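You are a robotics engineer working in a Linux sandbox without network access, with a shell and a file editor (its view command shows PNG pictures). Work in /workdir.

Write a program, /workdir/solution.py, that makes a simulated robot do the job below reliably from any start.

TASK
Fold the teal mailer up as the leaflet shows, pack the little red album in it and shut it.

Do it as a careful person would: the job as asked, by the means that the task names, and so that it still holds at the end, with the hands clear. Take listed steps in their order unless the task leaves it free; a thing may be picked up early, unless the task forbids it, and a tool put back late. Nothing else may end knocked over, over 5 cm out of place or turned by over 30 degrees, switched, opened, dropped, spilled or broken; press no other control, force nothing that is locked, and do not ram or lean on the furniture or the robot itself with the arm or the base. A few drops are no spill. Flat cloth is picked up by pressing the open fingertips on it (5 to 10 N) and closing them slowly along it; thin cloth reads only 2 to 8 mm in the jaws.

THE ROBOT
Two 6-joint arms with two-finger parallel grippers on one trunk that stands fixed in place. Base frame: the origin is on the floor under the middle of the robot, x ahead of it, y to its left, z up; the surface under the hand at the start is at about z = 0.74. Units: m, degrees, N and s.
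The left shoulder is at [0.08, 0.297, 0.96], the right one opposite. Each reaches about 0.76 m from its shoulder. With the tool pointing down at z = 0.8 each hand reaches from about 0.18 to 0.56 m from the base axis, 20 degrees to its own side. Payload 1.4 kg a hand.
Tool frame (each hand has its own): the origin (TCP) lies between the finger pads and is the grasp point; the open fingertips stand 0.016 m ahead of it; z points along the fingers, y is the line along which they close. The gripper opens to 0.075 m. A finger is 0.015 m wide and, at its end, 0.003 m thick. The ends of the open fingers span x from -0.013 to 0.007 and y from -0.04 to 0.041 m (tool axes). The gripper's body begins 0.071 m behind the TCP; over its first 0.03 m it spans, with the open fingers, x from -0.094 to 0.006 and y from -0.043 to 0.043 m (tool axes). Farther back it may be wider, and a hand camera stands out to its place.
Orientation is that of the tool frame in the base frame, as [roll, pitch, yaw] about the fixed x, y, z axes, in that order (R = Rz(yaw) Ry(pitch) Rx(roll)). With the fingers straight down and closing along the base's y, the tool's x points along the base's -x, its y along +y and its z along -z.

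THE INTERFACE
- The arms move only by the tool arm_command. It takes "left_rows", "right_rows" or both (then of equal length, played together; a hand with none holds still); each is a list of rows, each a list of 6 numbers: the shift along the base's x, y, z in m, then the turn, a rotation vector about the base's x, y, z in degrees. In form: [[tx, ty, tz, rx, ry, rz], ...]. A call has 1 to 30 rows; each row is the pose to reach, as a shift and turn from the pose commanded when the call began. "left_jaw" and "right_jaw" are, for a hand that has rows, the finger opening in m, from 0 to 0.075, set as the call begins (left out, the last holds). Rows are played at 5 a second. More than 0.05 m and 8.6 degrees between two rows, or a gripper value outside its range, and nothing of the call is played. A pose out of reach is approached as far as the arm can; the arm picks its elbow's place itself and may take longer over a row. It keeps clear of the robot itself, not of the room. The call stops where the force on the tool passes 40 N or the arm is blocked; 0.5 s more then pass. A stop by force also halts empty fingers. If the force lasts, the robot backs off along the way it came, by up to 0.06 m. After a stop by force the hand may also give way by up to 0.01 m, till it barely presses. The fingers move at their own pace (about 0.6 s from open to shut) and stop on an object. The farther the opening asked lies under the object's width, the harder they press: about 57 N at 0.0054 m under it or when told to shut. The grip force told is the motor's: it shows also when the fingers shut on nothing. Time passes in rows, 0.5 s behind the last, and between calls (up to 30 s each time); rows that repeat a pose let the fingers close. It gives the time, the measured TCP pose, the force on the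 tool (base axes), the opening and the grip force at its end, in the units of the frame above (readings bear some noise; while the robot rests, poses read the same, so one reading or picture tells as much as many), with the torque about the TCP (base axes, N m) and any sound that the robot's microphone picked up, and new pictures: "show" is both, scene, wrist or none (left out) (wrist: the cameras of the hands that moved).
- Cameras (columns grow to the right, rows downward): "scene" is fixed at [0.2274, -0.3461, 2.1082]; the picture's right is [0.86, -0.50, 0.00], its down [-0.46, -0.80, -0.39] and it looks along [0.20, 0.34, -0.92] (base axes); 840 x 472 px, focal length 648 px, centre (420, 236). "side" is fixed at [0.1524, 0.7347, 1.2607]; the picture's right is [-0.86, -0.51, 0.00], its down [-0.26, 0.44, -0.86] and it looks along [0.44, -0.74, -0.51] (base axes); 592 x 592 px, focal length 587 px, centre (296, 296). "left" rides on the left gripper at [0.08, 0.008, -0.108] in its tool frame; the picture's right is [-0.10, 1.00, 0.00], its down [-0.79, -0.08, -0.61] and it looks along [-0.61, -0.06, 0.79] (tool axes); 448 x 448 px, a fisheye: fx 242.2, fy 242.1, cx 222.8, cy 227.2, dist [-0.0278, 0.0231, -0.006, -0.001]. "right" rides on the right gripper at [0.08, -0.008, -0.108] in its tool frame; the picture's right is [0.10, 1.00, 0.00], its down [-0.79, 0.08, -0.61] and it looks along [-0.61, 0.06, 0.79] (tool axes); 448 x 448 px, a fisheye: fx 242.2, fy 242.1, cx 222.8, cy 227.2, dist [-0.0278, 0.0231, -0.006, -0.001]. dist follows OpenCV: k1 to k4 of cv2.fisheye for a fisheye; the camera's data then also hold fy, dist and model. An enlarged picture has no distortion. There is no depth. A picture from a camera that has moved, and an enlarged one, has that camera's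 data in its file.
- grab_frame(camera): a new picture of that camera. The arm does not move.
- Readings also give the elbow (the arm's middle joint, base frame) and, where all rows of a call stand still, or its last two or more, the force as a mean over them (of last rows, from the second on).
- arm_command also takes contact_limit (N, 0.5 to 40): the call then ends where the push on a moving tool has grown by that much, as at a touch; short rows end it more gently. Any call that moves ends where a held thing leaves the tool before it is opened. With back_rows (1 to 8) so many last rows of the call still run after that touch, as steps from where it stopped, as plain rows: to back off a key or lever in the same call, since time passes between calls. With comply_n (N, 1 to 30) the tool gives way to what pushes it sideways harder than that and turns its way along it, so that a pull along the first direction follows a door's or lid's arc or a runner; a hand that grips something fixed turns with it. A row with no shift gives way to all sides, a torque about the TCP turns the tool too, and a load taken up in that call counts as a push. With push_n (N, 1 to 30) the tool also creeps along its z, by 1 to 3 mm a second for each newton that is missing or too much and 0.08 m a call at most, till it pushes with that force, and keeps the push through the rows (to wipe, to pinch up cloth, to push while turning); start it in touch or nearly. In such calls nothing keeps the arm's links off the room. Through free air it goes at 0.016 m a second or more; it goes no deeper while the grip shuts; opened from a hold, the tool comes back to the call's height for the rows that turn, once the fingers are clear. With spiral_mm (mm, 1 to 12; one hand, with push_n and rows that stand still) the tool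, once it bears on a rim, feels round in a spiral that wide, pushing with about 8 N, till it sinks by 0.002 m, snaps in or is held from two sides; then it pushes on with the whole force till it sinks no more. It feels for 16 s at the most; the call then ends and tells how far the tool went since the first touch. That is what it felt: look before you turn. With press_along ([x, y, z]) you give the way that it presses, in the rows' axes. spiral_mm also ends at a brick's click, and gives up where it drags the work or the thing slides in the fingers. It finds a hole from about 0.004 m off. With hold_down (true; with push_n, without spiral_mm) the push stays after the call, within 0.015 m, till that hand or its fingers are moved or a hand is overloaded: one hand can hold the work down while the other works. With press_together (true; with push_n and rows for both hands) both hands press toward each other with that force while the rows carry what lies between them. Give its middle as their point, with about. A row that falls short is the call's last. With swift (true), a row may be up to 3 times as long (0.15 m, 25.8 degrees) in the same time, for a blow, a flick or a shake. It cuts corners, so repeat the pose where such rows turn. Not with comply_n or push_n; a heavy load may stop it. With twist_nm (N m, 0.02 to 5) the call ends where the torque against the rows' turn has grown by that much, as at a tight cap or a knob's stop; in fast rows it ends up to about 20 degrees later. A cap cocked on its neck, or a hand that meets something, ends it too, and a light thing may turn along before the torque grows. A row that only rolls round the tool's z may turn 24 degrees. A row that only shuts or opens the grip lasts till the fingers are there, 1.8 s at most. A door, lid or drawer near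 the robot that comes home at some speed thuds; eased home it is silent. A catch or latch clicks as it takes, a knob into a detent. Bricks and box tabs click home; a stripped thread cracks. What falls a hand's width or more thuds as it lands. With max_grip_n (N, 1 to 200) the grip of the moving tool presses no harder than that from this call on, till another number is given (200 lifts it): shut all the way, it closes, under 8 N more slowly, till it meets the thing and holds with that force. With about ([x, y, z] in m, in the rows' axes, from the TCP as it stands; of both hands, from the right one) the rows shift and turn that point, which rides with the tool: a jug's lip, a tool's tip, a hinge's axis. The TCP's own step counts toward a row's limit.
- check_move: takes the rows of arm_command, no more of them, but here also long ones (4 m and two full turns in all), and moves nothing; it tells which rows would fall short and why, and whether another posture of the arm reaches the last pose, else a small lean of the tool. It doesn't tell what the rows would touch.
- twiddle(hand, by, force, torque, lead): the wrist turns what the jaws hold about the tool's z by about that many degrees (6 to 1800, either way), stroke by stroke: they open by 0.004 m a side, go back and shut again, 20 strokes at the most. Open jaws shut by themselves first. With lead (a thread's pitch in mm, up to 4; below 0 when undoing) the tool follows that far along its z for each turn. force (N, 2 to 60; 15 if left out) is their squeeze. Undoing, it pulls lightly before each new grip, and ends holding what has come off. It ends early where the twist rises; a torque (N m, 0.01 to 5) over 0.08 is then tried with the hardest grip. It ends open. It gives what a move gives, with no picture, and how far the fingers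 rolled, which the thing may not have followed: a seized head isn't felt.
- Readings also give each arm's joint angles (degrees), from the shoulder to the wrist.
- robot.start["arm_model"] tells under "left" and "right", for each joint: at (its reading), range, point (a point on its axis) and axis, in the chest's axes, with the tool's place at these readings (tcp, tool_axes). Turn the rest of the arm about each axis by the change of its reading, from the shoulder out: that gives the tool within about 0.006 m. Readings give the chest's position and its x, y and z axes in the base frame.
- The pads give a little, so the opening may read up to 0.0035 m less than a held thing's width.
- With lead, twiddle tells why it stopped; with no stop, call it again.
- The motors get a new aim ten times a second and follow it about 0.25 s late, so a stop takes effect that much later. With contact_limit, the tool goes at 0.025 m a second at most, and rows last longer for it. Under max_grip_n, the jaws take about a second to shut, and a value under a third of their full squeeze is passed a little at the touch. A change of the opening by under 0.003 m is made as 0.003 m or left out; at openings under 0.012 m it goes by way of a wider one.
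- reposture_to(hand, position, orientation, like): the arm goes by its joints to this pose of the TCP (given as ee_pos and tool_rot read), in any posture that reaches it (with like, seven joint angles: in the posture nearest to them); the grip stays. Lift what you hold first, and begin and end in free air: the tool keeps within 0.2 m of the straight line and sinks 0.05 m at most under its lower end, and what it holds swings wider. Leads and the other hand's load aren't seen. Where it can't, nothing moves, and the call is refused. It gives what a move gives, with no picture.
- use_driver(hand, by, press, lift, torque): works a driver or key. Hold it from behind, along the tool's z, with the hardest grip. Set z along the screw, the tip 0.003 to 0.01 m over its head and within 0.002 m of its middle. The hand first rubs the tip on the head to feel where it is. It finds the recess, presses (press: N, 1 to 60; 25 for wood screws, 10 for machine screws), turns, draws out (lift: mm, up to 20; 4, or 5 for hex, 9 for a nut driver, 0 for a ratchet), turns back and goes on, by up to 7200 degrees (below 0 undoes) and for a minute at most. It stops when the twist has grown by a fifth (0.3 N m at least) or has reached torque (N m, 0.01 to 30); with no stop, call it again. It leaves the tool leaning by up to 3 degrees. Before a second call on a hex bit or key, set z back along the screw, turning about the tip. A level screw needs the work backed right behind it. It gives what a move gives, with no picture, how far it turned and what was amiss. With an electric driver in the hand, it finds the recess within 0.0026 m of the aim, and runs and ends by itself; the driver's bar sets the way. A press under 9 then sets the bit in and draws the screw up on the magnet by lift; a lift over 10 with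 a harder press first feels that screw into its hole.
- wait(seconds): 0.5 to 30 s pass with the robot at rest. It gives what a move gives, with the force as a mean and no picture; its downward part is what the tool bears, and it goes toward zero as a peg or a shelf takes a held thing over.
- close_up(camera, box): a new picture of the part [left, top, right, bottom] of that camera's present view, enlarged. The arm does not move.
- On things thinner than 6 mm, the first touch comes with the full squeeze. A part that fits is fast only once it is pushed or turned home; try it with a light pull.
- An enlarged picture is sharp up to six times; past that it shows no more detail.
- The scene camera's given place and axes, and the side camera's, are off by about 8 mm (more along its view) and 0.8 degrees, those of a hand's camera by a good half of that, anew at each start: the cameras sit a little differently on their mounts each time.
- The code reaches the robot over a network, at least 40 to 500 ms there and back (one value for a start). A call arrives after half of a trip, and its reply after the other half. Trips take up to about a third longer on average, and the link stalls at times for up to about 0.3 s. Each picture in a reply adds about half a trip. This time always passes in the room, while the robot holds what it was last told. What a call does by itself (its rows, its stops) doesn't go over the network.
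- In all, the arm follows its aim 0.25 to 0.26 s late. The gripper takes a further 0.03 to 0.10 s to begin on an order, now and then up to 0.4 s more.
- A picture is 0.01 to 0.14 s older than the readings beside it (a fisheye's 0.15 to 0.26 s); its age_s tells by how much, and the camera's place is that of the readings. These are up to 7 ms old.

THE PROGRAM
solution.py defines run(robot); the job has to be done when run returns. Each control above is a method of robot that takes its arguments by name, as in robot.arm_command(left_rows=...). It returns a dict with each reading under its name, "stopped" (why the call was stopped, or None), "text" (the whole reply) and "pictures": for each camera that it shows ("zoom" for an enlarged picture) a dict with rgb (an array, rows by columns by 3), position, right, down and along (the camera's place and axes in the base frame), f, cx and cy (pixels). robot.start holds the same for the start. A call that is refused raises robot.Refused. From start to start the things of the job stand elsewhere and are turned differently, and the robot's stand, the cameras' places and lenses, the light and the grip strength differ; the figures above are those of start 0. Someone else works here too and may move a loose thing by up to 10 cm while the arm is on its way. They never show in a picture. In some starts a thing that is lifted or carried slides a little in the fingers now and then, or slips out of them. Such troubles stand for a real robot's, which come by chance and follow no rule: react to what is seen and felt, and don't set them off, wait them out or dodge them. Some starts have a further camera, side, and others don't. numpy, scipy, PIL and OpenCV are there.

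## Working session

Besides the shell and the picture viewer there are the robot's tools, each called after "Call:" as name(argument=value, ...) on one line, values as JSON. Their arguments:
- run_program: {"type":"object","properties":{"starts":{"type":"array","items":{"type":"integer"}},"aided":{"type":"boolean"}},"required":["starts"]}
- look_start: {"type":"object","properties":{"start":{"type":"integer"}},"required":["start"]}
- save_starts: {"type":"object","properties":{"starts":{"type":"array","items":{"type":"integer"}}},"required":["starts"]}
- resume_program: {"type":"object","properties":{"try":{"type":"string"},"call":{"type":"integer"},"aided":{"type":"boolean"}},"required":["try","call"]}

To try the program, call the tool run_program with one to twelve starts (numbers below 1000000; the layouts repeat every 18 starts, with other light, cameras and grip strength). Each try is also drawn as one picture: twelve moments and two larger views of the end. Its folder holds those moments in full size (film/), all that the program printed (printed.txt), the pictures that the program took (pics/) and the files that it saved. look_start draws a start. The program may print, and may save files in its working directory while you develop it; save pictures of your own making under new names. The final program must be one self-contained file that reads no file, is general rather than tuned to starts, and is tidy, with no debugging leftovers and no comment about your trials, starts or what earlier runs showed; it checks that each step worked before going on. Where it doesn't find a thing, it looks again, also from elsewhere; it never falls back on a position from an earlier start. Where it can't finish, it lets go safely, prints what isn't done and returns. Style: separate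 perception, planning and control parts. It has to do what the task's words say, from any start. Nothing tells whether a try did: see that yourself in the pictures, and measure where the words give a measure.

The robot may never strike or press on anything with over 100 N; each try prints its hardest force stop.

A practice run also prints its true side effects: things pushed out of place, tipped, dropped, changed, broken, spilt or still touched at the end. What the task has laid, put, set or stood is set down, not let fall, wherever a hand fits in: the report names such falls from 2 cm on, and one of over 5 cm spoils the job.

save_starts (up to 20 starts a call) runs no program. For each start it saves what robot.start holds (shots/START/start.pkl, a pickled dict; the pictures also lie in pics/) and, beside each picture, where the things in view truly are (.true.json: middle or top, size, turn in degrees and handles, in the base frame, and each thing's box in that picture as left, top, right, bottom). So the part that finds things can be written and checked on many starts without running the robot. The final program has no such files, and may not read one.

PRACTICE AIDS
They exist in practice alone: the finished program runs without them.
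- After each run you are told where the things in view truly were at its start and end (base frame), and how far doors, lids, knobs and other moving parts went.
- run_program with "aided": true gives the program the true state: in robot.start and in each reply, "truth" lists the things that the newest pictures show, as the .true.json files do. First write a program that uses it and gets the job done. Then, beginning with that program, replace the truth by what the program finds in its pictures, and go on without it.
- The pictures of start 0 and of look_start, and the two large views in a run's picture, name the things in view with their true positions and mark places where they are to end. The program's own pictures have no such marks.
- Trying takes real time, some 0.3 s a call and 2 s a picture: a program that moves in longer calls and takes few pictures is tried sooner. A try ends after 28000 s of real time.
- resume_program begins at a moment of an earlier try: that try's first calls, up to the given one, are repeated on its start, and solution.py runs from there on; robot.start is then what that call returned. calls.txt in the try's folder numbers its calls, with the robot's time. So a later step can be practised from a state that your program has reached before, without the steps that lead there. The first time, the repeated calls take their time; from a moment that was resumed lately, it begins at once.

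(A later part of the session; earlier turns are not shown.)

```bash
cd /workdir; ls src dev; wc -l src/*; cat src/g_job.py
```

```text
dev:
__pycache__
build.py
depth.py
dry.py
ed.py
f.py
harness.py
mont.py
n.py
n.sh
o.sh
old
points.txt
probe2.py
probe_fit.py
res.sh
resume.txt
show.sh
t.sh
t1.py
t10.py
t11.py
t2.py
t3.py
t4.py
t5.py
t6.py
t7.py
t8.py
t9.py
u.sh

src:
__pycache__
a_math.py
b_mailer.py
c_arm.py
d_see.py
e_plan.py
f_control.py
g_job.py
h_fold.py
i_shut.py
j_run.py
      0 src/__pycache__
     77 src/a_math.py
    146 src/b_mailer.py
    113 src/c_arm.py
    331 src/d_see.py
    169 src/e_plan.py
    185 src/f_control.py
    229 src/g_job.py
    349 src/h_fold.py
    382 src/i_shut.py
     61 src/j_run.py
   2042 total
from f_control import *

WORK_PLACE = flat_mailer(380, 70, -80)
ALBUM_PARKING = vec(600, -185, TABLE + ALBUM_SIZE[2])


class Bench:
    """What is known of the things on the table, and the moves that all steps share."""

    def __init__(self, robot):
        self.hands = Hands(robot)
        self.eyes = Eyes(robot, self.hands)
        self.box, self.album = None, None
        self.grips, self.locked = {}, set()
        self.attempt = 0

    def varied(self, *values):
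        """Another value for each attempt at a stage."""
        return values[self.attempt % len(values)]

    def things(self):
        points = [np.full((1, 3), 1e4)]
        if self.box is not None:
            points.append(self.box.cloud())
        if self.album is not None:
            corners = album_corners(self.album)
            points += [np.linspace(a, b, 8) for a in corners[:4] for b in corners[:4]]
        return np.vstack(points)

    def travel(self, hand, goal, jaw=None, settle=False):
        """Through free air, round the things and the other hand."""
        arm, other = self.hands[hand], self.hands[OTHER[hand]]
        obstacle = np.vstack([hand_points(other.pose, other.opening), wrist_points(other.hand, other.pose)])
        for room in (25, 45, 70):
            with suppress(Halt):
                way, _ = plan_way(hand, arm.aim, goal, max(arm.jaw, jaw or 0), self.things(), obstacle, room)
                self.hands.go(hand, way, jaw, step=35, swing=8)
                if settle:
                    self.hands.settle(hand)
                return
        raise Setback(f"the {hand} hand found no way")

    def rest(self, *hands):
        for hand in hands:
            if norm(self.hands[hand].aim.p - rest_pose(hand).p) > 20:
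                self.travel(hand, rest_pose(hand))

    def find_flat(self, hands=()):
        """Search the whole table for the flat mailer, with the hands' cameras too if the fixed ones don't show it."""
        views = [self.eyes.enlarged(camera, vec((150, -250, TABLE), (150, 450, TABLE), (750, 450, TABLE), (750, -250, TABLE)))
                 for camera in self.eyes.fixed] + [self.eyes.wrist(hand) for hand in hands]
        box, share = find_flat_mailer(views)
        if share < 0.55 and not hands:
            for hand in HANDS:
                self.travel(hand, reach_out(hand, vec(330, -150 * SIDE[hand], TABLE + 230), 5))
            return self.find_flat(HANDS)
        require(share > 0.5, "the flat mailer was not found")
        self.box = fit_edges(views, box, dict(x=30, y=30, yaw=10), (8, 0.8), (20, 12, 8, 5, 3)).box

    def look(self, hands=HANDS, unless=(), **spread):
        """Update the mailer's state; spread names what is less certain than usual, unless lists other angles that it may have."""
        usual = dict(x=5, y=5, z=0.7, yaw=2, pitch=0.7, roll=0.7, **{name: 2.5 for name in HINGES if name not in self.locked})
        spread = {**usual, **{name.replace("_", " "): sigma for name, sigma in spread.items()}}
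        guesses = [self.box.but(angles) for angles in ({}, *unless)]
        views = self.eyes.views(self.box, hands)
        fit = best_fit(views, [fit_mailer(views, guess, spread) for guess in guesses])
        if fit.agreeing < 150 or bare_share(views, fit.box) > 0.22:
            seen(views, fit, spread)
            views = self.eyes.views(self.box, hands, 160)
            guesses += [relocate(views, guess) for guess in guesses]
            fit = best_fit(views, [fit_mailer(views, guess, {**spread, "x": 10, "y": 10, "yaw": 6}) for guess in guesses])
        seen(views, fit, spread)
        require(fit.agreeing > 40, "the mailer was not seen")
        self.box = fit.box
        self.grips = {hand: grip.as_held(self.box, self.hands[hand].pose) for hand, grip in self.grips.items()}
        return self.box

    def confirm(self):
        """Look again after the hands have travelled to the loose mailer."""
        before, box = self.box, self.look(x=10, y=10, yaw=6)
        require(norm(box.origin - before.origin) < 15 and abs(box["yaw"] - before["yaw"]) < 8, "the mailer was moved")
        return box

    def fingertip(self, hand, tip=TIP):
        """Where it is, in the mailer's frame."""
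        pose = self.hands[hand].pose
        return self.box.own(pose.p + pose.R @ tip)

    def close_on(self, grips, thickness=(1.2, 4.0), **options):
        self.hands.grip(dict.fromkeys(grips, 0), **options)
        for hand, grip in grips.items():
            require(thickness[0] < self.hands[hand].opening < thickness[1], f"the {hand} hand missed the {grip.panel} panel")
            self.grips[hand] = grip

    def let_go(self, hand, opening):
        self.grips.pop(hand, None)
        self.hands.go(hand, self.hands[hand].aim._replace(force=ZERO), opening, hold=4, max_grip_n=200)

    def release(self, hand, opening, distance=60):
        self.let_go(hand, opening)
        self.hands.go(hand, drawn_back(self.hands[hand].aim, distance), step=15, hold=0)

    def withdraw(self, hand):
        """From wherever the hand is to its resting place."""
        arm = self.hands[hand]
        arm.contact = TIP
        if norm(arm.aim.p - rest_pose(hand).p) > 20:
            with suppress(Halt):
                self.release(hand, min(75, arm.opening + 20) if arm.opening > 1.2 else 0, 50)
            self.rest(hand)
        self.grips.pop(hand, None)

    def carry(self, states, forces=lambda hand, state: ZERO, step=14, **options):
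        """Take the mailer through the states with the hands that hold it."""
        self.hands.move({hand: [above_table(grip.pose(state, forces(hand, state)), 3) for state in states]
                         for hand, grip in self.grips.items()}, step=step, **options)
        self.box = states[-1]
        for hand in self.grips:
            require(self.hands[hand].opening > 1.2, f"the card slipped out of the {hand} hand")

    def toward(self, goal, count=None):
        count = count or int(max(abs(goal[name] - self.box[name]) for name in goal if name not in "xyz") / 12) + 1
        return [self.box.toward(goal, share) for share in np.arange(1, count + 1) / count]

    def hold_down(self, hand, point, R, force):
        self.travel(hand, at(self.box, point + 40 * EZ, R), jaw=0)
        self.hands.go(hand, [at(self.box, point, R), at(self.box, point, R, force=-force * EZ)], step=12)

    def lift_off(self, hand, height=45):
        pose = self.hands[hand].aim._replace(force=ZERO)
        self.hands.go(hand, [pose, shifted(pose, height * EZ)], step=15, hold=0)

    def find_album(self, hands=()):
        place = vec((300, -350, TABLE), (300, 100, TABLE), (850, 100, TABLE), (850, -350, TABLE))
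        if self.album is not None:
            place = self.album.centre + 110 * np.array([EX, EY, -EX, -EY])
        album = find_album([self.eyes.enlarged("scene", place)] + [self.eyes.wrist(hand) for hand in hands])
        for point in (vec(480, -200, TABLE + 200), vec(480, -50, TABLE + 200), vec(380, -150, TABLE + 200)):
            if album is None:
                self.travel("right", reach_out("right", point, 20))
                album = find_album([self.eyes.snap("scene"), self.eyes.wrist("right")])
        require(album is not None, "the album was not found")
        self.album = album
        return album


def calibrate(bench):
    """Learn the errors of arms and cameras by looking at the flat mailer from many sides."""
    hands, eyes = bench.hands, bench.eyes
    bench.rest(*HANDS)
    bench.find_flat()
    box, random, sightings = bench.box, np.random.default_rng(1), {hand: [] for hand in HANDS}
    eyes.align("scene", box)
    for hand in HANDS:
        arm, poses = hands[hand], survey_poses(hand, box, random)
        waiting = [next(poses) for _ in range(13)]
        while waiting:
            nearest = min(range(len(waiting)), key=lambda i: norm(joints(hand, waiting[i]) - joints(hand, arm.aim)))
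            bench.travel(hand, waiting.pop(nearest), jaw=75)
            view = eyes.snap(hand)
            nominal = view.position, view.axes
            view.position, view.axes = arm.errors.true_camera(*nominal, arm.reading, arm.travel)
            if found := sight_camera(view, box):
                sightings[hand].append(Sighting(arm.reading, arm.travel, nominal, *found))
        require(len(sightings[hand]) >= 8, f"the {hand} hand's camera did not see the mailer")
        bench.rest(hand)
    after = fit_edges([eyes.enlarged("scene", box.cloud())], box, dict(x=30, y=30, yaw=10))
    require(after.agreeing > 100 and norm(after.box.origin - box.origin) < 3, "the mailer was moved")
    errors, bench.box, misfit = solve_arm_errors(sightings, box)
    require(misfit < 1.5, "the pictures of the mailer disagree")
    for hand in HANDS:
        hands[hand].errors = errors[hand]
        hands[hand].aim = hands[hand].pose
    for camera in list(eyes.fixed):
        if not eyes.align(camera, bench.box) and camera != "scene":
            del eyes.fixed[camera]


def slide_album(bench, goal):
    """Put the closed fingertips on the album and draw it along the table."""
    hands, hand = bench.hands, "right"
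    for _ in range(4):
        top = bench.album.centre + EZ * ALBUM_SIZE[2] / 2
        if norm(top - goal) < 25:
            return
        inward = near_corner(bench.album, hand) if norm(top - SHOULDER[hand]) > 650 else ZERO
        start, end, press = top + inward, goal + inward, -6 * EZ
        touch = least_lean(hand, [start + 40 * EZ, start, end])
        bench.travel(hand, touch(start + 40 * EZ), jaw=75, settle=True)
        if norm(bench.find_album([hand]).centre + EZ * ALBUM_SIZE[2] / 2 - top) > 20:
            continue
        hands.grip({hand: 0})
        hands.go(hand, [touch(start), touch(start, press)], step=10)
        way = [touch(point, press + 2.5 * unit(end - start)) for point in np.linspace(start, end, 6)[1:]]
        hands.go(hand, way + [touch(end), touch(end + 60 * EZ)], step=12)
        hands.grip({hand: 75})
        bench.album = bench.album._replace(centre=goal - EZ * ALBUM_SIZE[2] / 2)
        bench.find_album([hand])
    raise Setback("the album could not be slid")


def lay_out(bench):
    """Make room, and draw the flat mailer to where both hands can work on it."""
    hands = bench.hands
    for _ in range(4):
        bench.rest(*HANDS)
        bench.find_flat()
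        box = bench.look((), z=0.01, pitch=0.01, roll=0.01, left_top=8).level()
        spots, states = drag_plan(box, WORK_PLACE)
        swept = np.vstack([state.cloud() for state in states + [flat_mailer(350, 30, -55), flat_mailer(360, 50, -100)]])
        album = bench.find_album()
        if album.centre[0] < 560 or cKDTree(swept).query(album.centre)[0] < 70:
            slide_album(bench, ALBUM_PARKING)
        if norm(box.origin - WORK_PLACE.origin) < 20 and abs(box["yaw"] - WORK_PLACE["yaw"]) < 6:
            return

        def touch(hand, state, up=0, force=ZERO):
            return reach_out(hand, state.origin + state.axes @ spots[hand][0] + up * EZ, spots[hand][1], force)

        for hand in HANDS:
            bench.travel(hand, touch(hand, box, 35), jaw=0)
        if norm(bench.look(x=20, y=20, yaw=6).origin - box.origin) > 8:
            continue
        hands.move({hand: [touch(hand, box), touch(hand, box, force=-8 * EZ)] for hand in HANDS}, step=12)
        hands.move({hand: [touch(hand, b, force=5.5 * unit((touch(hand, b).p - touch(hand, a).p) * [1, 1, 0]) - 8 * EZ)
                           for a, b in zip(states, states[1:])] for hand in HANDS}, step=10)
        bench.box = WORK_PLACE
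        hands.move({hand: [touch(hand, WORK_PLACE, force=-4 * EZ), touch(hand, WORK_PLACE, 60)] for hand in HANDS}, step=12)
    raise Setback("the mailer could not be drawn to the work place")wc: src/__pycache__: Is a directory
```

```bash
cd /workdir; cat src/h_fold.py
```

```text
from g_job import *

FRONT_GRIP = Pinch("front", 46, -88, 123, -1)
WALL_GRIP = Pinch("left outer", -135, -8, 45, -1, 4.85)
BACK_CREASE = vec(0, 59, CARD / 2)


def pressing(newtons):
    return lambda hand, state: -newtons * EZ


def placed(box, x, y, yaw, **angles):
    return box.level().but(x=x, y=y, yaw=yaw, **angles)


def raised(box, angle, **angles):
    """The base raised about its back crease."""
    return box.tipped(BACK_CREASE, pitch=-angle).but(**angles)


def flap_height(box):
    return box.spot("left inner", -204.5, 0)[2]


def pry_up_flap(bench, push):
    """Lift the end of the left flap by the friction of a finger pad, while the other hand holds the base down."""
    hands, opening = bench.hands, 40
    bench.travel("left", at(bench.box, (-216, 0, 30), tool(12, 0, -90), pad(opening)), jaw=opening, settle=True)
    bench.confirm()
    bench.hold_down("right", vec(-30, 0, CARD), tool(40, 190, 280), 13)
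    box = bench.look().level()

    def finger(x, z, inward=0, down=0):
        return at(box, (x, 0, z), tool(12, 0, -90), pad(opening), (inward, 0, -down))

    hands["left"].contact = pad(opening)
    hands.go("left", finger(-216, 15))
    hands.settle("left")
    hands.go("left", [finger(-214, 0), finger(-214, 0, 0, 9)], step=10)
    z = bench.fingertip("left", pad(opening))[2]
    hands.go("left", finger(-204, z, push, 9), step=4)
    hands.go("left", [finger(-204, z, push, 1), finger(-204, z + 4, push)], rows=11)
    x = bench.fingertip("left", pad(opening))[0]
    hands.go("left", [finger(x + 58 * (1 - cos(a)), z + 60 * sin(a), push * cos(a), push * sin(a)) for a in (15, 30, 45, 55, 65)],
             step=4, hold=6)
    hands.go("left", [finger(x + 33, z + 58), finger(x + 20, z + 66), finger(-235, 60)], step=10)
    hands["left"].contact = TIP
    bench.box = box.but({"left top": 15})


def pinch_flap(bench):
    """Get a finger under the left flap and take it by its faces."""
    hands = bench.hands
    for push in (6, 6, 7, 7, 8, 8):
        if flap_height(bench.box) < 14:
            pry_up_flap(bench, push)
            hands.go("left", at(bench.box, (-230, 0, 40), tool(52, 0, -90), pad(40)), swing=8)
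            bench.look(left_top=12)
            note('   flap', flap_height(bench.box))
    require(flap_height(bench.box) >= 14, "the side flap did not come up")
    box, R = bench.box.level(), tool(52, 0, -90)
    hands.go("left", [at(box, (x, 0, z), R, pad(40)) for x, z in ((-222, 25), (-214, 5), (-200, 5), (-178, 6))], step=10)
    hands.go("left", at(box, (-173, 0, 18), R, pad(3)), 0, rows=3, hold=4)
    require(hands["left"].opening > 1.2, "the side flap was missed")


def take_front_wall(bench):
    """Lift the blank by its left flap, so that the right hand can take the front wall in the air."""
    hands = bench.hands
    pinch_flap(bench)
    box = bench.box.level()
    bench.lift_off("right", 30)
    R = turn(40 * EX) @ tool(35, 180, 0)
    grasp = drawn_back(at(box, (35, -78, 72), R), 7)
    hands.go("right", [at(box, (120, -60, 110), tool(40, 150, 0)), drawn_back(grasp, 50)], 70)
    hands.go("left", at(box, (-172, 0, 96), turn(-20 * EX) @ tool(55, 0, -90)), step=12)
    bench.box = box.but(z=TABLE + 45, pitch=-12, roll=8, lid=3, back=5)
    bench.look(x=10, y=10, z=15, yaw=5, pitch=8, roll=8, left_top=10, left_outer=10, back=8, lid=8, right_outer=8)
    hands.go("right", grasp, step=12)
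    bench.close_on({"right": FRONT_GRIP})
    bench.release("left", 40)
    bench.box = box.but(front=55)
    bench.carry([bench.box], pressing(2))
    bench.look(x=12, y=12, yaw=6, left_top=8, front=6)
    grips()


def hold_front_wall(bench):
    """Take the front wall again if the right hand has lost it."""
    if "right" in bench.grips:
        return

    def grasp(back):
        box = bench.box.level()
        steep = FRONT_GRIP.pose(box.but(front=max(70, box["front"])))
        return above_table(drawn_back(FRONT_GRIP.pose(box), back)._replace(R=steep.R), 50)

    bench.travel("right", grasp(55), jaw=50, settle=True)
    bench.confirm()
    bench.hands.go("right", grasp(0), step=10)
    bench.close_on({"right": FRONT_GRIP})
    bench.carry([bench.box.level().but(front=max(60, bench.box["front"]))], pressing(2))
    bench.look(x=10, y=10, yaw=6, front=6)


def crease_back_wall(bench):
    """Raise the base against the back wall that is held down, so that the lid stands off the table afterwards."""
    box = placed(bench.box, 372, 40, -85)
    bench.carry([box, raised(box, 25, front=28, back=25)])
    bench.look(x=8, y=8, z=5, yaw=4, pitch=6, back=6)
    flat = bench.box.tipped(BACK_CREASE, pitch=0, roll=0).level().but(back=0)
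    R = flat.axes @ tool(30, -35, 175)
    bench.hold_down("left", bench.box.own(flat.origin + flat.axes @ vec(-75, 88, CARD)), bench.box.axes.T @ R, 13)
    bench.carry([raised(flat, angle, front=front, back=angle) for angle, front in ((50, 28), (70, 25), (78, 22))], hold=20)
    bench.carry([raised(flat, angle, front=front, back=angle) for angle, front in ((60, 25), (42, 28))], hold=0)
    bench.lift_off("left", 80)
    bench.carry([raised(flat, angle, front=front, back=35) for angle, front in ((20, 35), (0, 50))])
    bench.rest("left")
    bench.look(x=8, y=8, yaw=4, back=12, lid=4)
    require(bench.box["back"] > 20, "the back wall's crease did not give")


def fold_front_wall(bench):
    bench.carry([bench.box.level().but(front=75), placed(bench.box, 360, 50, -100, front=90)], pressing(2))
    box = bench.look(x=8, y=8, yaw=4, front=5).level()
    bench.hold_down("left", vec(-65, 10, CARD), tool(35, 0, -90), 12)
    bench.carry([box.but(front=angle) for angle in (110, 128, 142)], pressing(2))
    bench.hands.wait(15)
    bench.carry([box.but(front=angle) for angle in (130, 105, 78)], hold=0)
    bench.lift_off("left", 80)
    bench.carry(bench.toward(placed(bench.box, 350, 30, -55, front=76)))
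    bench.look(x=10, y=10, yaw=5, pitch=3, back=8, front=5)
    grips()


def fold_back_wall(bench):
    """Take the lid by its left wing and bend the back wall far over, raising the base to meet it."""
    hands, grip = bench.hands, Pinch("left wing", -103, 181, -35, -1)
    bench.travel("left", drawn_back(grip.pose(bench.box), 60), jaw=70)
    bench.look(back=4, lid=4)
    hands.go("left", grip.pose(bench.box), step=12)
    hands.settle("left")
    bench.close_on({"left": grip})
    bench.look(back=4, lid=4)
    grips()
    box = placed(bench.box, 350, 30, -80, front=76, back=90, lid=0).but({"left wing": 0})

    def forces(hand, state):
        share = state["pitch"] / -43
        if hand == "right":
            return share * vec(0, 3.5, 3.3)
        return turn(state["back"] * EX) @ vec(0, -3, np.interp(state["back"], (40, 90, 158), (0, 1.2, 5.5)))

    over = [raised(box, 43 * t, front=76 - 38 * t, back=90 + 68 * t, lid=-4 * t) for t in (0.25, 0.5, 0.75, 1)]
    bench.carry(bench.toward(box) + over, forces)
    say('over','left'); say('over','right'); peek('back over')
    hands.wait(20)
    bench.carry([raised(box, 43 * t, front=80 - 42 * t, back=94 + 62 * t) for t in (0.75, 0.5, 0.25, 0)])
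    bench.release("left", 70)
    bench.box = bench.box.but(back=85)
    bench.carry([placed(bench.box, 370, 30, -92, front=82)], pressing(5))
    bench.look(x=8, y=8, yaw=4, back=10, lid=6, front=5)
    require(bench.box["back"] > 65, "the back wall did not stay up")


def fold_ear(bench, hand, wall, end):
    """Push an ear round, well past square, with the closed fingertips."""
    hands, ear, k, s = bench.hands, f"{hand} {wall} ear", SIDE[hand], 1 if wall == "back" else -1
    box = bench.box
    if box[ear] > 65:
        return

    def finger(angle, radius=38, up=0, push=0):
        round_by = 0.3 * np.clip(angle, 0, 140)
        R = hand_tool(hand, 50, 180 - round_by, 270 - round_by) if wall == "back" else hand_tool(hand, 50, 180, 0)
        point = box.but({ear: angle}).spot(ear, k * (90 + radius), s * 84)
        return at(box, point + up * EZ, R, force=push * vec(-k * sin(angle), -s * cos(angle), 0))

    bench.travel(hand, finger(-25, 80, 30), jaw=0, settle=True)
    box = bench.look()
    hands.go(hand, [finger(-25, 72, 5), finger(-30, 47)], hold=0)
    hands.go(hand, [finger(angle, push=1.5 * angle / end) for angle in np.linspace(0, end, 8)], step=12)
    hands.wait(10)
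    hands.go(hand, [finger(100), finger(65), finger(50, 60, 10), finger(40, 90, 40)], step=15)
    bench.box = box.but({ear: 75})
    bench.look(**{ear: 20, "back": 10})
    require(bench.box[ear] > 55, f"the {ear} did not stay in")


def fold_left_ears(bench):
    fold_ear(bench, "left", "front", 128)
    fold_ear(bench, "left", "back", 148)


def right_back_wall(bench, hand):
    """Push the sagging lid upright from behind its wing."""
    for attempt in range(3):
        if bench.box["back"] > 78:
            return
        box, k, R = bench.box, SIDE[hand], hand_tool(hand, 55, 180, 270)
        _, y, z = box.spot(f"{hand} wing", k * 108, 170)
        bench.travel(hand, at(box, (k * 165, y + 30, z - 10), R), jaw=0)
        bench.hands.go(hand, at(box, (k * 106, y + 30, z - 10), R), hold=0)
        bench.hands.go(hand, at(box, (k * 106, 54 - 6 * attempt, 108), R, force=-EY), step=10, hold=10)
        peek('nudged')
        bench.hands.go(hand, [at(box, (k * x, 110, 105), R) for x in (106, 170)], step=12)
        bench.box = box.but(back=78)
        bench.look(back=12)


def over_side(hand, box, out, z, lean, opening=0, force=(0, 0), y=-12):
    """Jaws across a side wall; out and z place the end of the inner finger."""
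    k, R = SIDE[hand], turn(20 * EX) @ hand_tool(hand, lean, 180, -90)
    return at(box, (k * out, y, z), R, pad(-np.sign(k * R[0, 1]) * opening), (k * force[0], 0, force[1]))


def side_creases(hand):
    return [f"{hand} {name}" for name in ("outer", "top", "inner", "front ear", "back ear")]


def raise_side_wall(bench, hand):
    """Tip the mailer so that the side flap leaves the table, get the fingers under it, and stand it up."""
    hands, k = bench.hands, SIDE[hand]
    outer, top, inner, *ears = side_creases(hand)
    box = bench.box.level()

    def raising(*angles):
        return [over_side(hand, box, 93 + 85 * cos(a), 1.5 + 85 * sin(a), 50) for a in angles]

    bench.travel(hand, over_side(hand, box, 232, 45, 50), jaw=0)
    bench.carry([box.tipped(vec(-k * 93, 0, 0), roll=-k * 9)])
    hands.go(hand, [over_side(hand, box, 230, 10, 50), over_side(hand, box, 172, 14, 50)] + raising(20), step=12, hold=0)
    bench.carry([box.but(front=90)], pressing(4), hold=0)
    hands.go(hand, raising(35), step=12)
    bench.box = bench.box.but({outer: 23, top: box[top] + 12, inner: 6})
    box = bench.look(**{outer: 10, top: 10}).level()
    require(box[outer] > 12, "the finger did not get under the side flap")
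    hands.go(hand, raising(55, 75, 88), step=12)
    bench.box = box.but({outer: 76, **dict.fromkeys(ears, 88)})
    box = bench.look(**{outer: 8, top: 8}).level()
    for out, z, opening in ((92, 82, 30), (90, 84, 52)):
        hands.go(hand, over_side(hand, box, out, z, 45, opening), opening, rows=2)


def raise_creased_wall(bench, hand):
    """Stand up a wall that was rolled before and has sprung open."""
    bench.travel(hand, over_side(hand, bench.box.level(), 112, 112, 55, 70), jaw=70, settle=True)
    box = bench.confirm().level()
    bench.carry([box.but(front=90)], pressing(4))
    bench.hands.go(hand, over_side(hand, box, 85, 95, 55, 70), step=8)


def wall_is_rolled(box, hand):
    return box[f"{hand} outer"] > 78 and box[f"{hand} top"] + box[f"{hand} inner"] > 150


def tabs_clicked(bench, hand):
    """After the click, the creases of that side count as square for good."""
    if "click" in bench.hands.heard:
        bench.box = bench.box.but(dict.fromkeys(side_creases(hand), 90))
        bench.locked.update(side_creases(hand))
    return f"{hand} outer" in bench.locked


def roll_inner_wall(bench, hand):
    """Roll the inner wall down over the ears, squeeze it against them and draw its tabs down into their slots."""
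    hands, box = bench.hands, bench.box.level()

    def finger(*place, **more):
        return over_side(hand, box, *place, **more)

    hands.go(hand, [finger(64, 79, 42, 52, (-1, -1)), finger(52, 56, 25, 52, (-1, -2))], 52, step=8)
    peek('over')
    hands.go(hand, finger(55, 38, 15, 45, (0, -2)), 45, step=8)
    peek('mid')
    hands.go(hand, [finger(55, 20, 0, 42, (0, -1)), finger(55, 15, -3, 42)], 42, step=8, hold=3)
    say('down', hand); peek('down')
    hands.go(hand, finger(88, 17, -3), 0, rows=3, hold=6)
    say('squeeze', hand); peek('squeeze')
    for grip, push in ((15, 14), (22, 20)):
        if not tabs_clicked(bench, hand):
            with suppress(Halt):
                hands.go(hand, finger(90, 16, -13, force=(0, -push)), 0, swing=4, hold=4, max_grip_n=grip)
            say('lever', hand); peek('lever')
    bench.box = box.but(dict.fromkeys(side_creases(hand), 90), front=87, back=86)
    hands.go(hand, finger(90, 17, -6), hold=0)
    hands.go(hand, finger(90, 18, -3), 35, hold=3, max_grip_n=200)
    hands.go(hand, finger(90, 72, 0), hold=0)
    hands.grip({hand: 0})
    bench.look(unless=[] if tabs_clicked(bench, hand) else [dict(zip(side_creases(hand), (52, 37, 65)))])
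    require(wall_is_rolled(bench.box, hand), f"the {hand} wall sprang open")


def seat_side_wall(bench, hand):
    """Press the inner edge of the wall's top down with the fingertips, with the front wall and its ears square."""
    hands, box = bench.hands, bench.box.level()
    bench.carry([box.but(front=95)], pressing(4), hold=0)
    bench.box = box
    for out in (88, 85, 90):
        hands.go(hand, over_side(hand, box, out, 65, 0), hold=1)
        hands.settle(hand)
        hands.go(hand, [over_side(hand, box, out, 57, 0, force=(0, -push)) for push in (0, 12)], step=8)
        say('seat', hand); peek('seat')
        hands.go(hand, over_side(hand, box, out, 57, 0), hold=0)
    bench.lift_off(hand, 20)
    require(tabs_clicked(bench, hand), f"the {hand} wall's tabs did not click home")
    bench.look()


def fold_side_wall(bench, hand):
    if wall_is_rolled(bench.box, hand):
        bench.travel(hand, over_side(hand, bench.box.level(), 90, 80, 0), jaw=0)
        bench.confirm()
    else:
        bench.hands.heard = ""
        right_back_wall(bench, hand)
        (raise_side_wall if bench.box[f"{hand} inner"] < 35 else raise_creased_wall)(bench, hand)
        mark('raise')
        roll_inner_wall(bench, hand)
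    seat_side_wall(bench, hand)


def fold_left_wall(bench):
    fold_side_wall(bench, "left")


def hold_left_wall(bench):
    """Hand the mailer over to the left hand, unless that holds it already."""
    if "left" in bench.grips:
        return
    if "right" in bench.grips:
        bench.carry([placed(bench.box, 390, 30, -85)], pressing(2))
    bench.travel("left", shifted(WALL_GRIP.pose(bench.box), 50 * EZ), jaw=40, settle=True)
    bench.hands.go("left", WALL_GRIP.pose(bench.confirm()), step=12)
    bench.close_on({"left": WALL_GRIP}, (6, 12))
    if "right" in bench.grips:
        bench.release("right", 30, 65)
    bench.carry(bench.toward(placed(bench.box, 390, 30, -85)), pressing(2))
    bench.carry([bench.box], pressing(8))
    bench.look(x=8, y=8, yaw=4)


def fold_right_ears(bench):
    fold_ear(bench, "right", "front", 122)
    fold_ear(bench, "right", "back", 135)


def fold_right_wall(bench):
    fold_side_wall(bench, "right")
```

```bash
cd /workdir; cat src/f_control.py src/j_run.py; cat dev/res.sh; cat dev/o.sh
```

```text
from e_plan import *

FRICTION = vec(0.2, 1.25, 0.8, 0.6, 0.7, 0.55)
STIFFNESS = vec(80, 80, 80, 10, 10, 10) * 1000 * np.pi / 180


class Arm:
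    """What is known of one arm. aim is the true pose that is wanted; command is what the motors were told for it."""

    def __init__(self, hand, reply):
        self.hand, self.errors = hand, ArmErrors(hand, ArmErrors.USUAL)
        self.travel, self.trim, self.contact = np.zeros(6), np.zeros(6), TIP
        self.read(reply)
        self.jaw = self.opening
        self.forget_command()

    def read(self, reply):
        R = Rotation.from_euler("xyz", reply[f"{self.hand}_tool_rot"], degrees=True).as_matrix()
        self.reading = Pose(1000 * np.array(reply[f"{self.hand}_ee_pos"], float), R)
        self.opening = 1000 * reply[f"{self.hand}_grip_width"]
        self.posture = [float(angle) for angle in reply[f"{self.hand}_joint angles"]]

    @property
    def pose(self):
        return self.errors.true_pose(self.reading, self.travel)

    def forget_command(self):
        self.command, self.aim, self.trim = self.reading, self.pose, np.zeros(6)

    def joint_error(self):
        return self.errors.read_joints(self.pose) - self.errors.read_joints(self.aim)

    def commands(self, aims):
        """Lead each aim by the joints' friction, and by their give under the force that is to be exerted."""
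        before, last, commands = self.errors.read_joints(self.aim), self.command, []
        for aim in aims:
            q = self.errors.read_joints(aim)
            self.travel = np.where(np.abs(q - before) > 0.02, np.sign(q - before), self.travel)
            _, points, axes = linkage(self.hand, q)
            give = np.cross(axes, aim.p + aim.R @ self.contact - points) @ aim.force / STIFFNESS
            led = q + (FRICTION + BACKLASH) * self.travel + give + self.trim
            p, R, _ = linkage(self.hand, np.clip(led, LIMITS[:, 0] - [0, 0, 4, 0, 0, 0], LIMITS[:, 1]))[0]
            shift, rotation = p - last.p, turn_of(R @ last.R.T)
            last = Pose(last.p + shift * min(1, 48 / (norm(shift) + 1e-9)), turn(rotation * min(1, 8.4 / (norm(rotation) + 1e-9))) @ last.R)
            commands.append(last)
            before = q
        return commands


class Hands:
    """Moves both arms through true poses."""

    def __init__(self, robot):
        self.robot, self.heard = robot, ""
        self.arms = {hand: Arm(hand, robot.start) for hand in HANDS}

    def __getitem__(self, hand):
        return self.arms[hand]

    def take(self, reply):
        for arm in self.arms.values():
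            arm.read(reply)
        self.heard += str(reply.get("heard") or "")
        return reply

    def wait(self, seconds):
        self.take(self.robot.wait(seconds=seconds))

    def move(self, ways, jaws=(), step=25, swing=6, rows=1, hold=2, **options):
        """ways gives a pose or a list of poses for each hand; each leg takes at least so many rows."""
        jaws = dict(jaws)
        ways = {**{hand: self[hand].aim for hand in jaws}, **ways}
        ways = {hand: [self[hand].aim] + ([way] if isinstance(way, Pose) else list(way)) for hand, way in ways.items()}
        aims = {hand: [] for hand in ways}
        for i in range(1, max(map(len, ways.values()))):
            legs = {hand: (way[min(i - 1, len(way) - 1)], way[min(i, len(way) - 1)]) for hand, way in ways.items()}
            n = int(np.ceil(max(max(norm(b.p - a.p) / step, norm(turn_of(b.R @ a.R.T)) / swing, norm(b.force - a.force) / 3, rows)
                                for a, b in legs.values()) - 1e-6))
            for hand, (a, b) in legs.items():
                rotation = turn_of(b.R @ a.R.T)
                aims[hand] += [Pose(a.p + (b.p - a.p) * t, turn(rotation * t) @ a.R, a.force + (b.force - a.force) * t)
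                               for t in np.arange(1, n + 1) / n]
        aims = {hand: way + way[-1:] * hold for hand, way in aims.items()}
        for first in range(0, max(map(len, aims.values())), 30):
            self.play({hand: way[first:first + 30] for hand, way in aims.items()}, jaws, options)

    def play(self, aims, jaws, options, chances=2):
        """One call to the robot. It is taken up again if it only stopped because open jaws lost touch with card."""
        arguments, commands = dict(options), {hand: self[hand].commands(way) for hand, way in aims.items()}
        for hand, way in commands.items():
            start = self[hand].command
            arguments[f"{hand}_rows"] = [np.r_[(pose.p - start.p) / 1000, turn_of(pose.R @ start.R.T)].tolist() for pose in way]
            if hand in jaws:
                self[hand].jaw = jaws[hand]
                arguments[f"{hand}_jaw"] = jaws[hand] / 1000
        try:
            reply = self.take(self.robot.arm_command(**arguments))
        except self.robot.Refused as refusal:
            raise Setback(f"a move was refused: {refusal}") from refusal
        if reason := reply["stopped"]:
            ways = {hand: aims.get(hand, [self[hand].aim] * max(map(len, aims.values()))) for hand in HANDS}
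            for arm in self.arms.values():
                arm.forget_command()
            brushed = re.search(r"row (\d+) \((left|right) hand\): the held thing", reason)
            if chances and brushed and self[brushed[2]].jaw > 0:
                return self.play({hand: way[int(brushed[1]) - 1:] for hand, way in ways.items()}, jaws, options, chances - 1)
            raise (Halt if "held thing" in reason or "blocked" in reason else Setback)(reason)
        short = {hand: int(row) for hand, row in re.findall(r"(left|right) hand out of reach[^:]*: row (\d+)", reply["text"])}
        last = min(short.values(), default=0) - 1
        for hand in aims:
            self[hand].command, self[hand].aim = commands[hand][last], aims[hand][last]
        for hand in short:
            self.anchor(hand)
        if short:
            raise Halt(f"the {' and '.join(short)} hand fell short")

    def anchor(self, hand):
        """After a move that fell short, make the commanded pose the present one."""
        arm = self[hand]
        angles = Rotation.from_matrix(arm.reading.R).as_euler("xyz", degrees=True).tolist()
        with suppress(self.robot.Refused):
            self.take(self.robot.reposture_to(hand=hand, position=(arm.reading.p / 1000).tolist(), orientation=angles, like=arm.posture))
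        arm.forget_command()

    def go(self, hand, way, jaw=None, **options):
        self.move({hand: way}, {} if jaw is None else {hand: jaw}, **options)

    def grip(self, jaws, **options):
        self.move({}, jaws, hold=4, **options)

    def settle(self, *hands, tolerance=2.0):
        """Take out what is left of the error, in free air."""
        for _ in range(3):
            off = [self[h] for h in hands if norm(self[h].pose.p - self[h].aim.p) > tolerance
                   or norm(turn_of(self[h].pose.R @ self[h].aim.R.T)) > 1.5]
            if not off:
                return
            for arm in off:
                error = arm.joint_error()
                large = np.abs(error) > 0.15
                arm.travel = np.where(large, -np.sign(error), arm.travel)
                arm.trim = np.clip(arm.trim - 0.7 * error * large, -1.5, 1.5)
            self.move({arm.hand: arm.aim for arm in off})


class Eyes:
    """Takes pictures and corrects their cameras' places."""

    def __init__(self, robot, hands):
        self.robot, self.hands = robot, hands
        self.fixed = {name: View(picture) for name, picture in robot.start["pictures"].items() if name in ("scene", "side")}
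        self.offsets = {name: np.zeros(6) for name in self.fixed}

    def snap(self, camera):
        return View(self.robot.grab_frame(camera=camera)["pictures"][camera])

    def wrist(self, hand):
        view, arm = self.snap(hand), self.hands[hand]
        view.position, view.axes = arm.errors.true_camera(view.position, view.axes, arm.reading, arm.travel)
        return view

    def enlarged(self, camera, points, border=45):
        """A fixed camera's picture of the part of its view that holds the points, or of all of it."""
        whole = self.fixed[camera]
        pixels, edge = whole.project(points), border * whole.density(points.mean(0))
        box = np.clip([pixels.min(0) - edge, pixels.max(0) + edge], 0, whole.size[::-1]).astype(int)
        if (box[1] - box[0]).min() < 30:
            view = self.snap(camera)
        else:
            view = View(self.robot.close_up(camera=camera, box=box.ravel().tolist())["pictures"]["zoom"])
        view.move(self.offsets[camera])
        return view

    def align(self, camera, box):
        """Correct a fixed camera's place by the flat mailer; tells whether it saw enough of it."""
        self.offsets[camera] = np.zeros(6)
        fit = fit_edges([self.enlarged(camera, box.cloud())], box, {}, (10, 1), (35, 25, 15, 8, 5, 3, 3))
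        self.offsets[camera] = fit.offsets[0]
        return fit.agreeing > 100

    def views(self, box, hands=HANDS, border=45):
        views = [self.enlarged(camera, box.cloud(), border) for camera in self.fixed] + [self.wrist(hand) for hand in hands]
        for view in views:
            view.scale = max(view.density(box.origin), 1.2)
        return views
from i_shut import *

STAGES = [
    ("measure the arms", calibrate),
    ("lay the blank out", lay_out, take_front_wall),
    ("crease the back wall", hold_front_wall, crease_back_wall),
    ("fold the front wall", hold_front_wall, fold_front_wall),
    ("fold the back wall", hold_front_wall, fold_back_wall),
    ("fold the left side", hold_front_wall, fold_left_ears, fold_left_wall),
    ("change hands", hold_left_wall),
    ("fold the right side", hold_left_wall, fold_right_ears, fold_right_wall),
    ("pack the album", set_mailer_aside, pack_album),
    ("fold the lid's wings in", fold_wings, lower_lid),
    ("tuck the lid in", bend_tuck, lower_tuck_edge, overfold_tuck, enter_tuck, press_lid),
]
ATTEMPTS = 5


def recover(bench, before, holders):
    """Take the hands away, but for one that held the mailer before and still does, and see how things stand."""
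    for hand in HANDS:
        if hand not in holders or hand not in bench.grips or bench.hands[hand].opening < 1.2:
            bench.withdraw(hand)
    if before is None:
        return
    expected = bench.box
    if bench.grips:
        bench.carry([before.level()], pressing(2))
    bench.box = bench.box.level().but({name: expected[name] for name in HINGES})
    loose = [name for name in HINGES if name not in bench.locked]
    bench.look(unless=[{name: before[name] for name in loose}], x=20, y=20, yaw=10, **dict.fromkeys(loose, 10))


def carry_out(bench, steps):
    before, holders = bench.box, set(bench.grips)
    for bench.attempt in range(ATTEMPTS):
        try:
            if bench.attempt:
                recover(bench, before, holders)
                mark('recover')
            for step in steps:
                step(bench)
                mark(step.__name__)
            return
        except Setback as setback:
            note('SETBACK', step.__name__, setback)
            if bench.attempt == ATTEMPTS - 1:
                raise


def run(robot):
    bench = Bench(robot)
    for index, (_, *steps) in enumerate(STAGES):
        try:
            carry_out(bench, steps)
        except Setback as setback:
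            print(f"Not done, because {setback}:", "; ".join(goal for goal, *_ in STAGES[index:]))
            break
    for hand in HANDS:
        with suppress(Setback):
            bench.withdraw(hand)
#!/bin/bash
# res.sh RUN CALL FIRST [LAST]: stub that resumes there
cat > /workdir/solution.py <<EOF
import sys; sys.path.insert(0,'/workdir/dev')
from harness import *
def run(robot): stages(robot,$3,${4:-99},resume=('$1',$2))
EOF
#!/bin/bash
# o.sh RUN: short view of the shutting steps (env F: from which step)
for d in /workdir/runs/$1*; do echo $d; awk "/=== ${F:-}/{f=1} f" $d/notes.txt | sed -E 's/ (f|b)=(8[6-9]|9[0-9])(\([-+][0-9]+\))?//g; s/ (lw|rw)=8[5-9](\([-+][0-9]+\))?//g; s/ (lt|li|rt|ri)=[0-9]+(\([-+][0-9]+\))?//g; s/\] look \[[^]]*\] -?[0-9]+/] look/; s/ dxy=\[[^]]*\] dyaw=-?[0-9]+//; s/ w=[0-9.]+//; s/ +/ /g; s/peek [a-z]+://; s/\[[0-9]+\] //' | awk '/^ (astride|flap|wedge|open|press) r/{r=$0; sub(/ F=.*/,"",r); next} /^ stop l/{l=$0; sub(/ e=.*/,"",l); next} /^ want/{next} {print r l $0; r="";l=""}' | cut -c1-${W:-130} | head -${N:-60}; done
```

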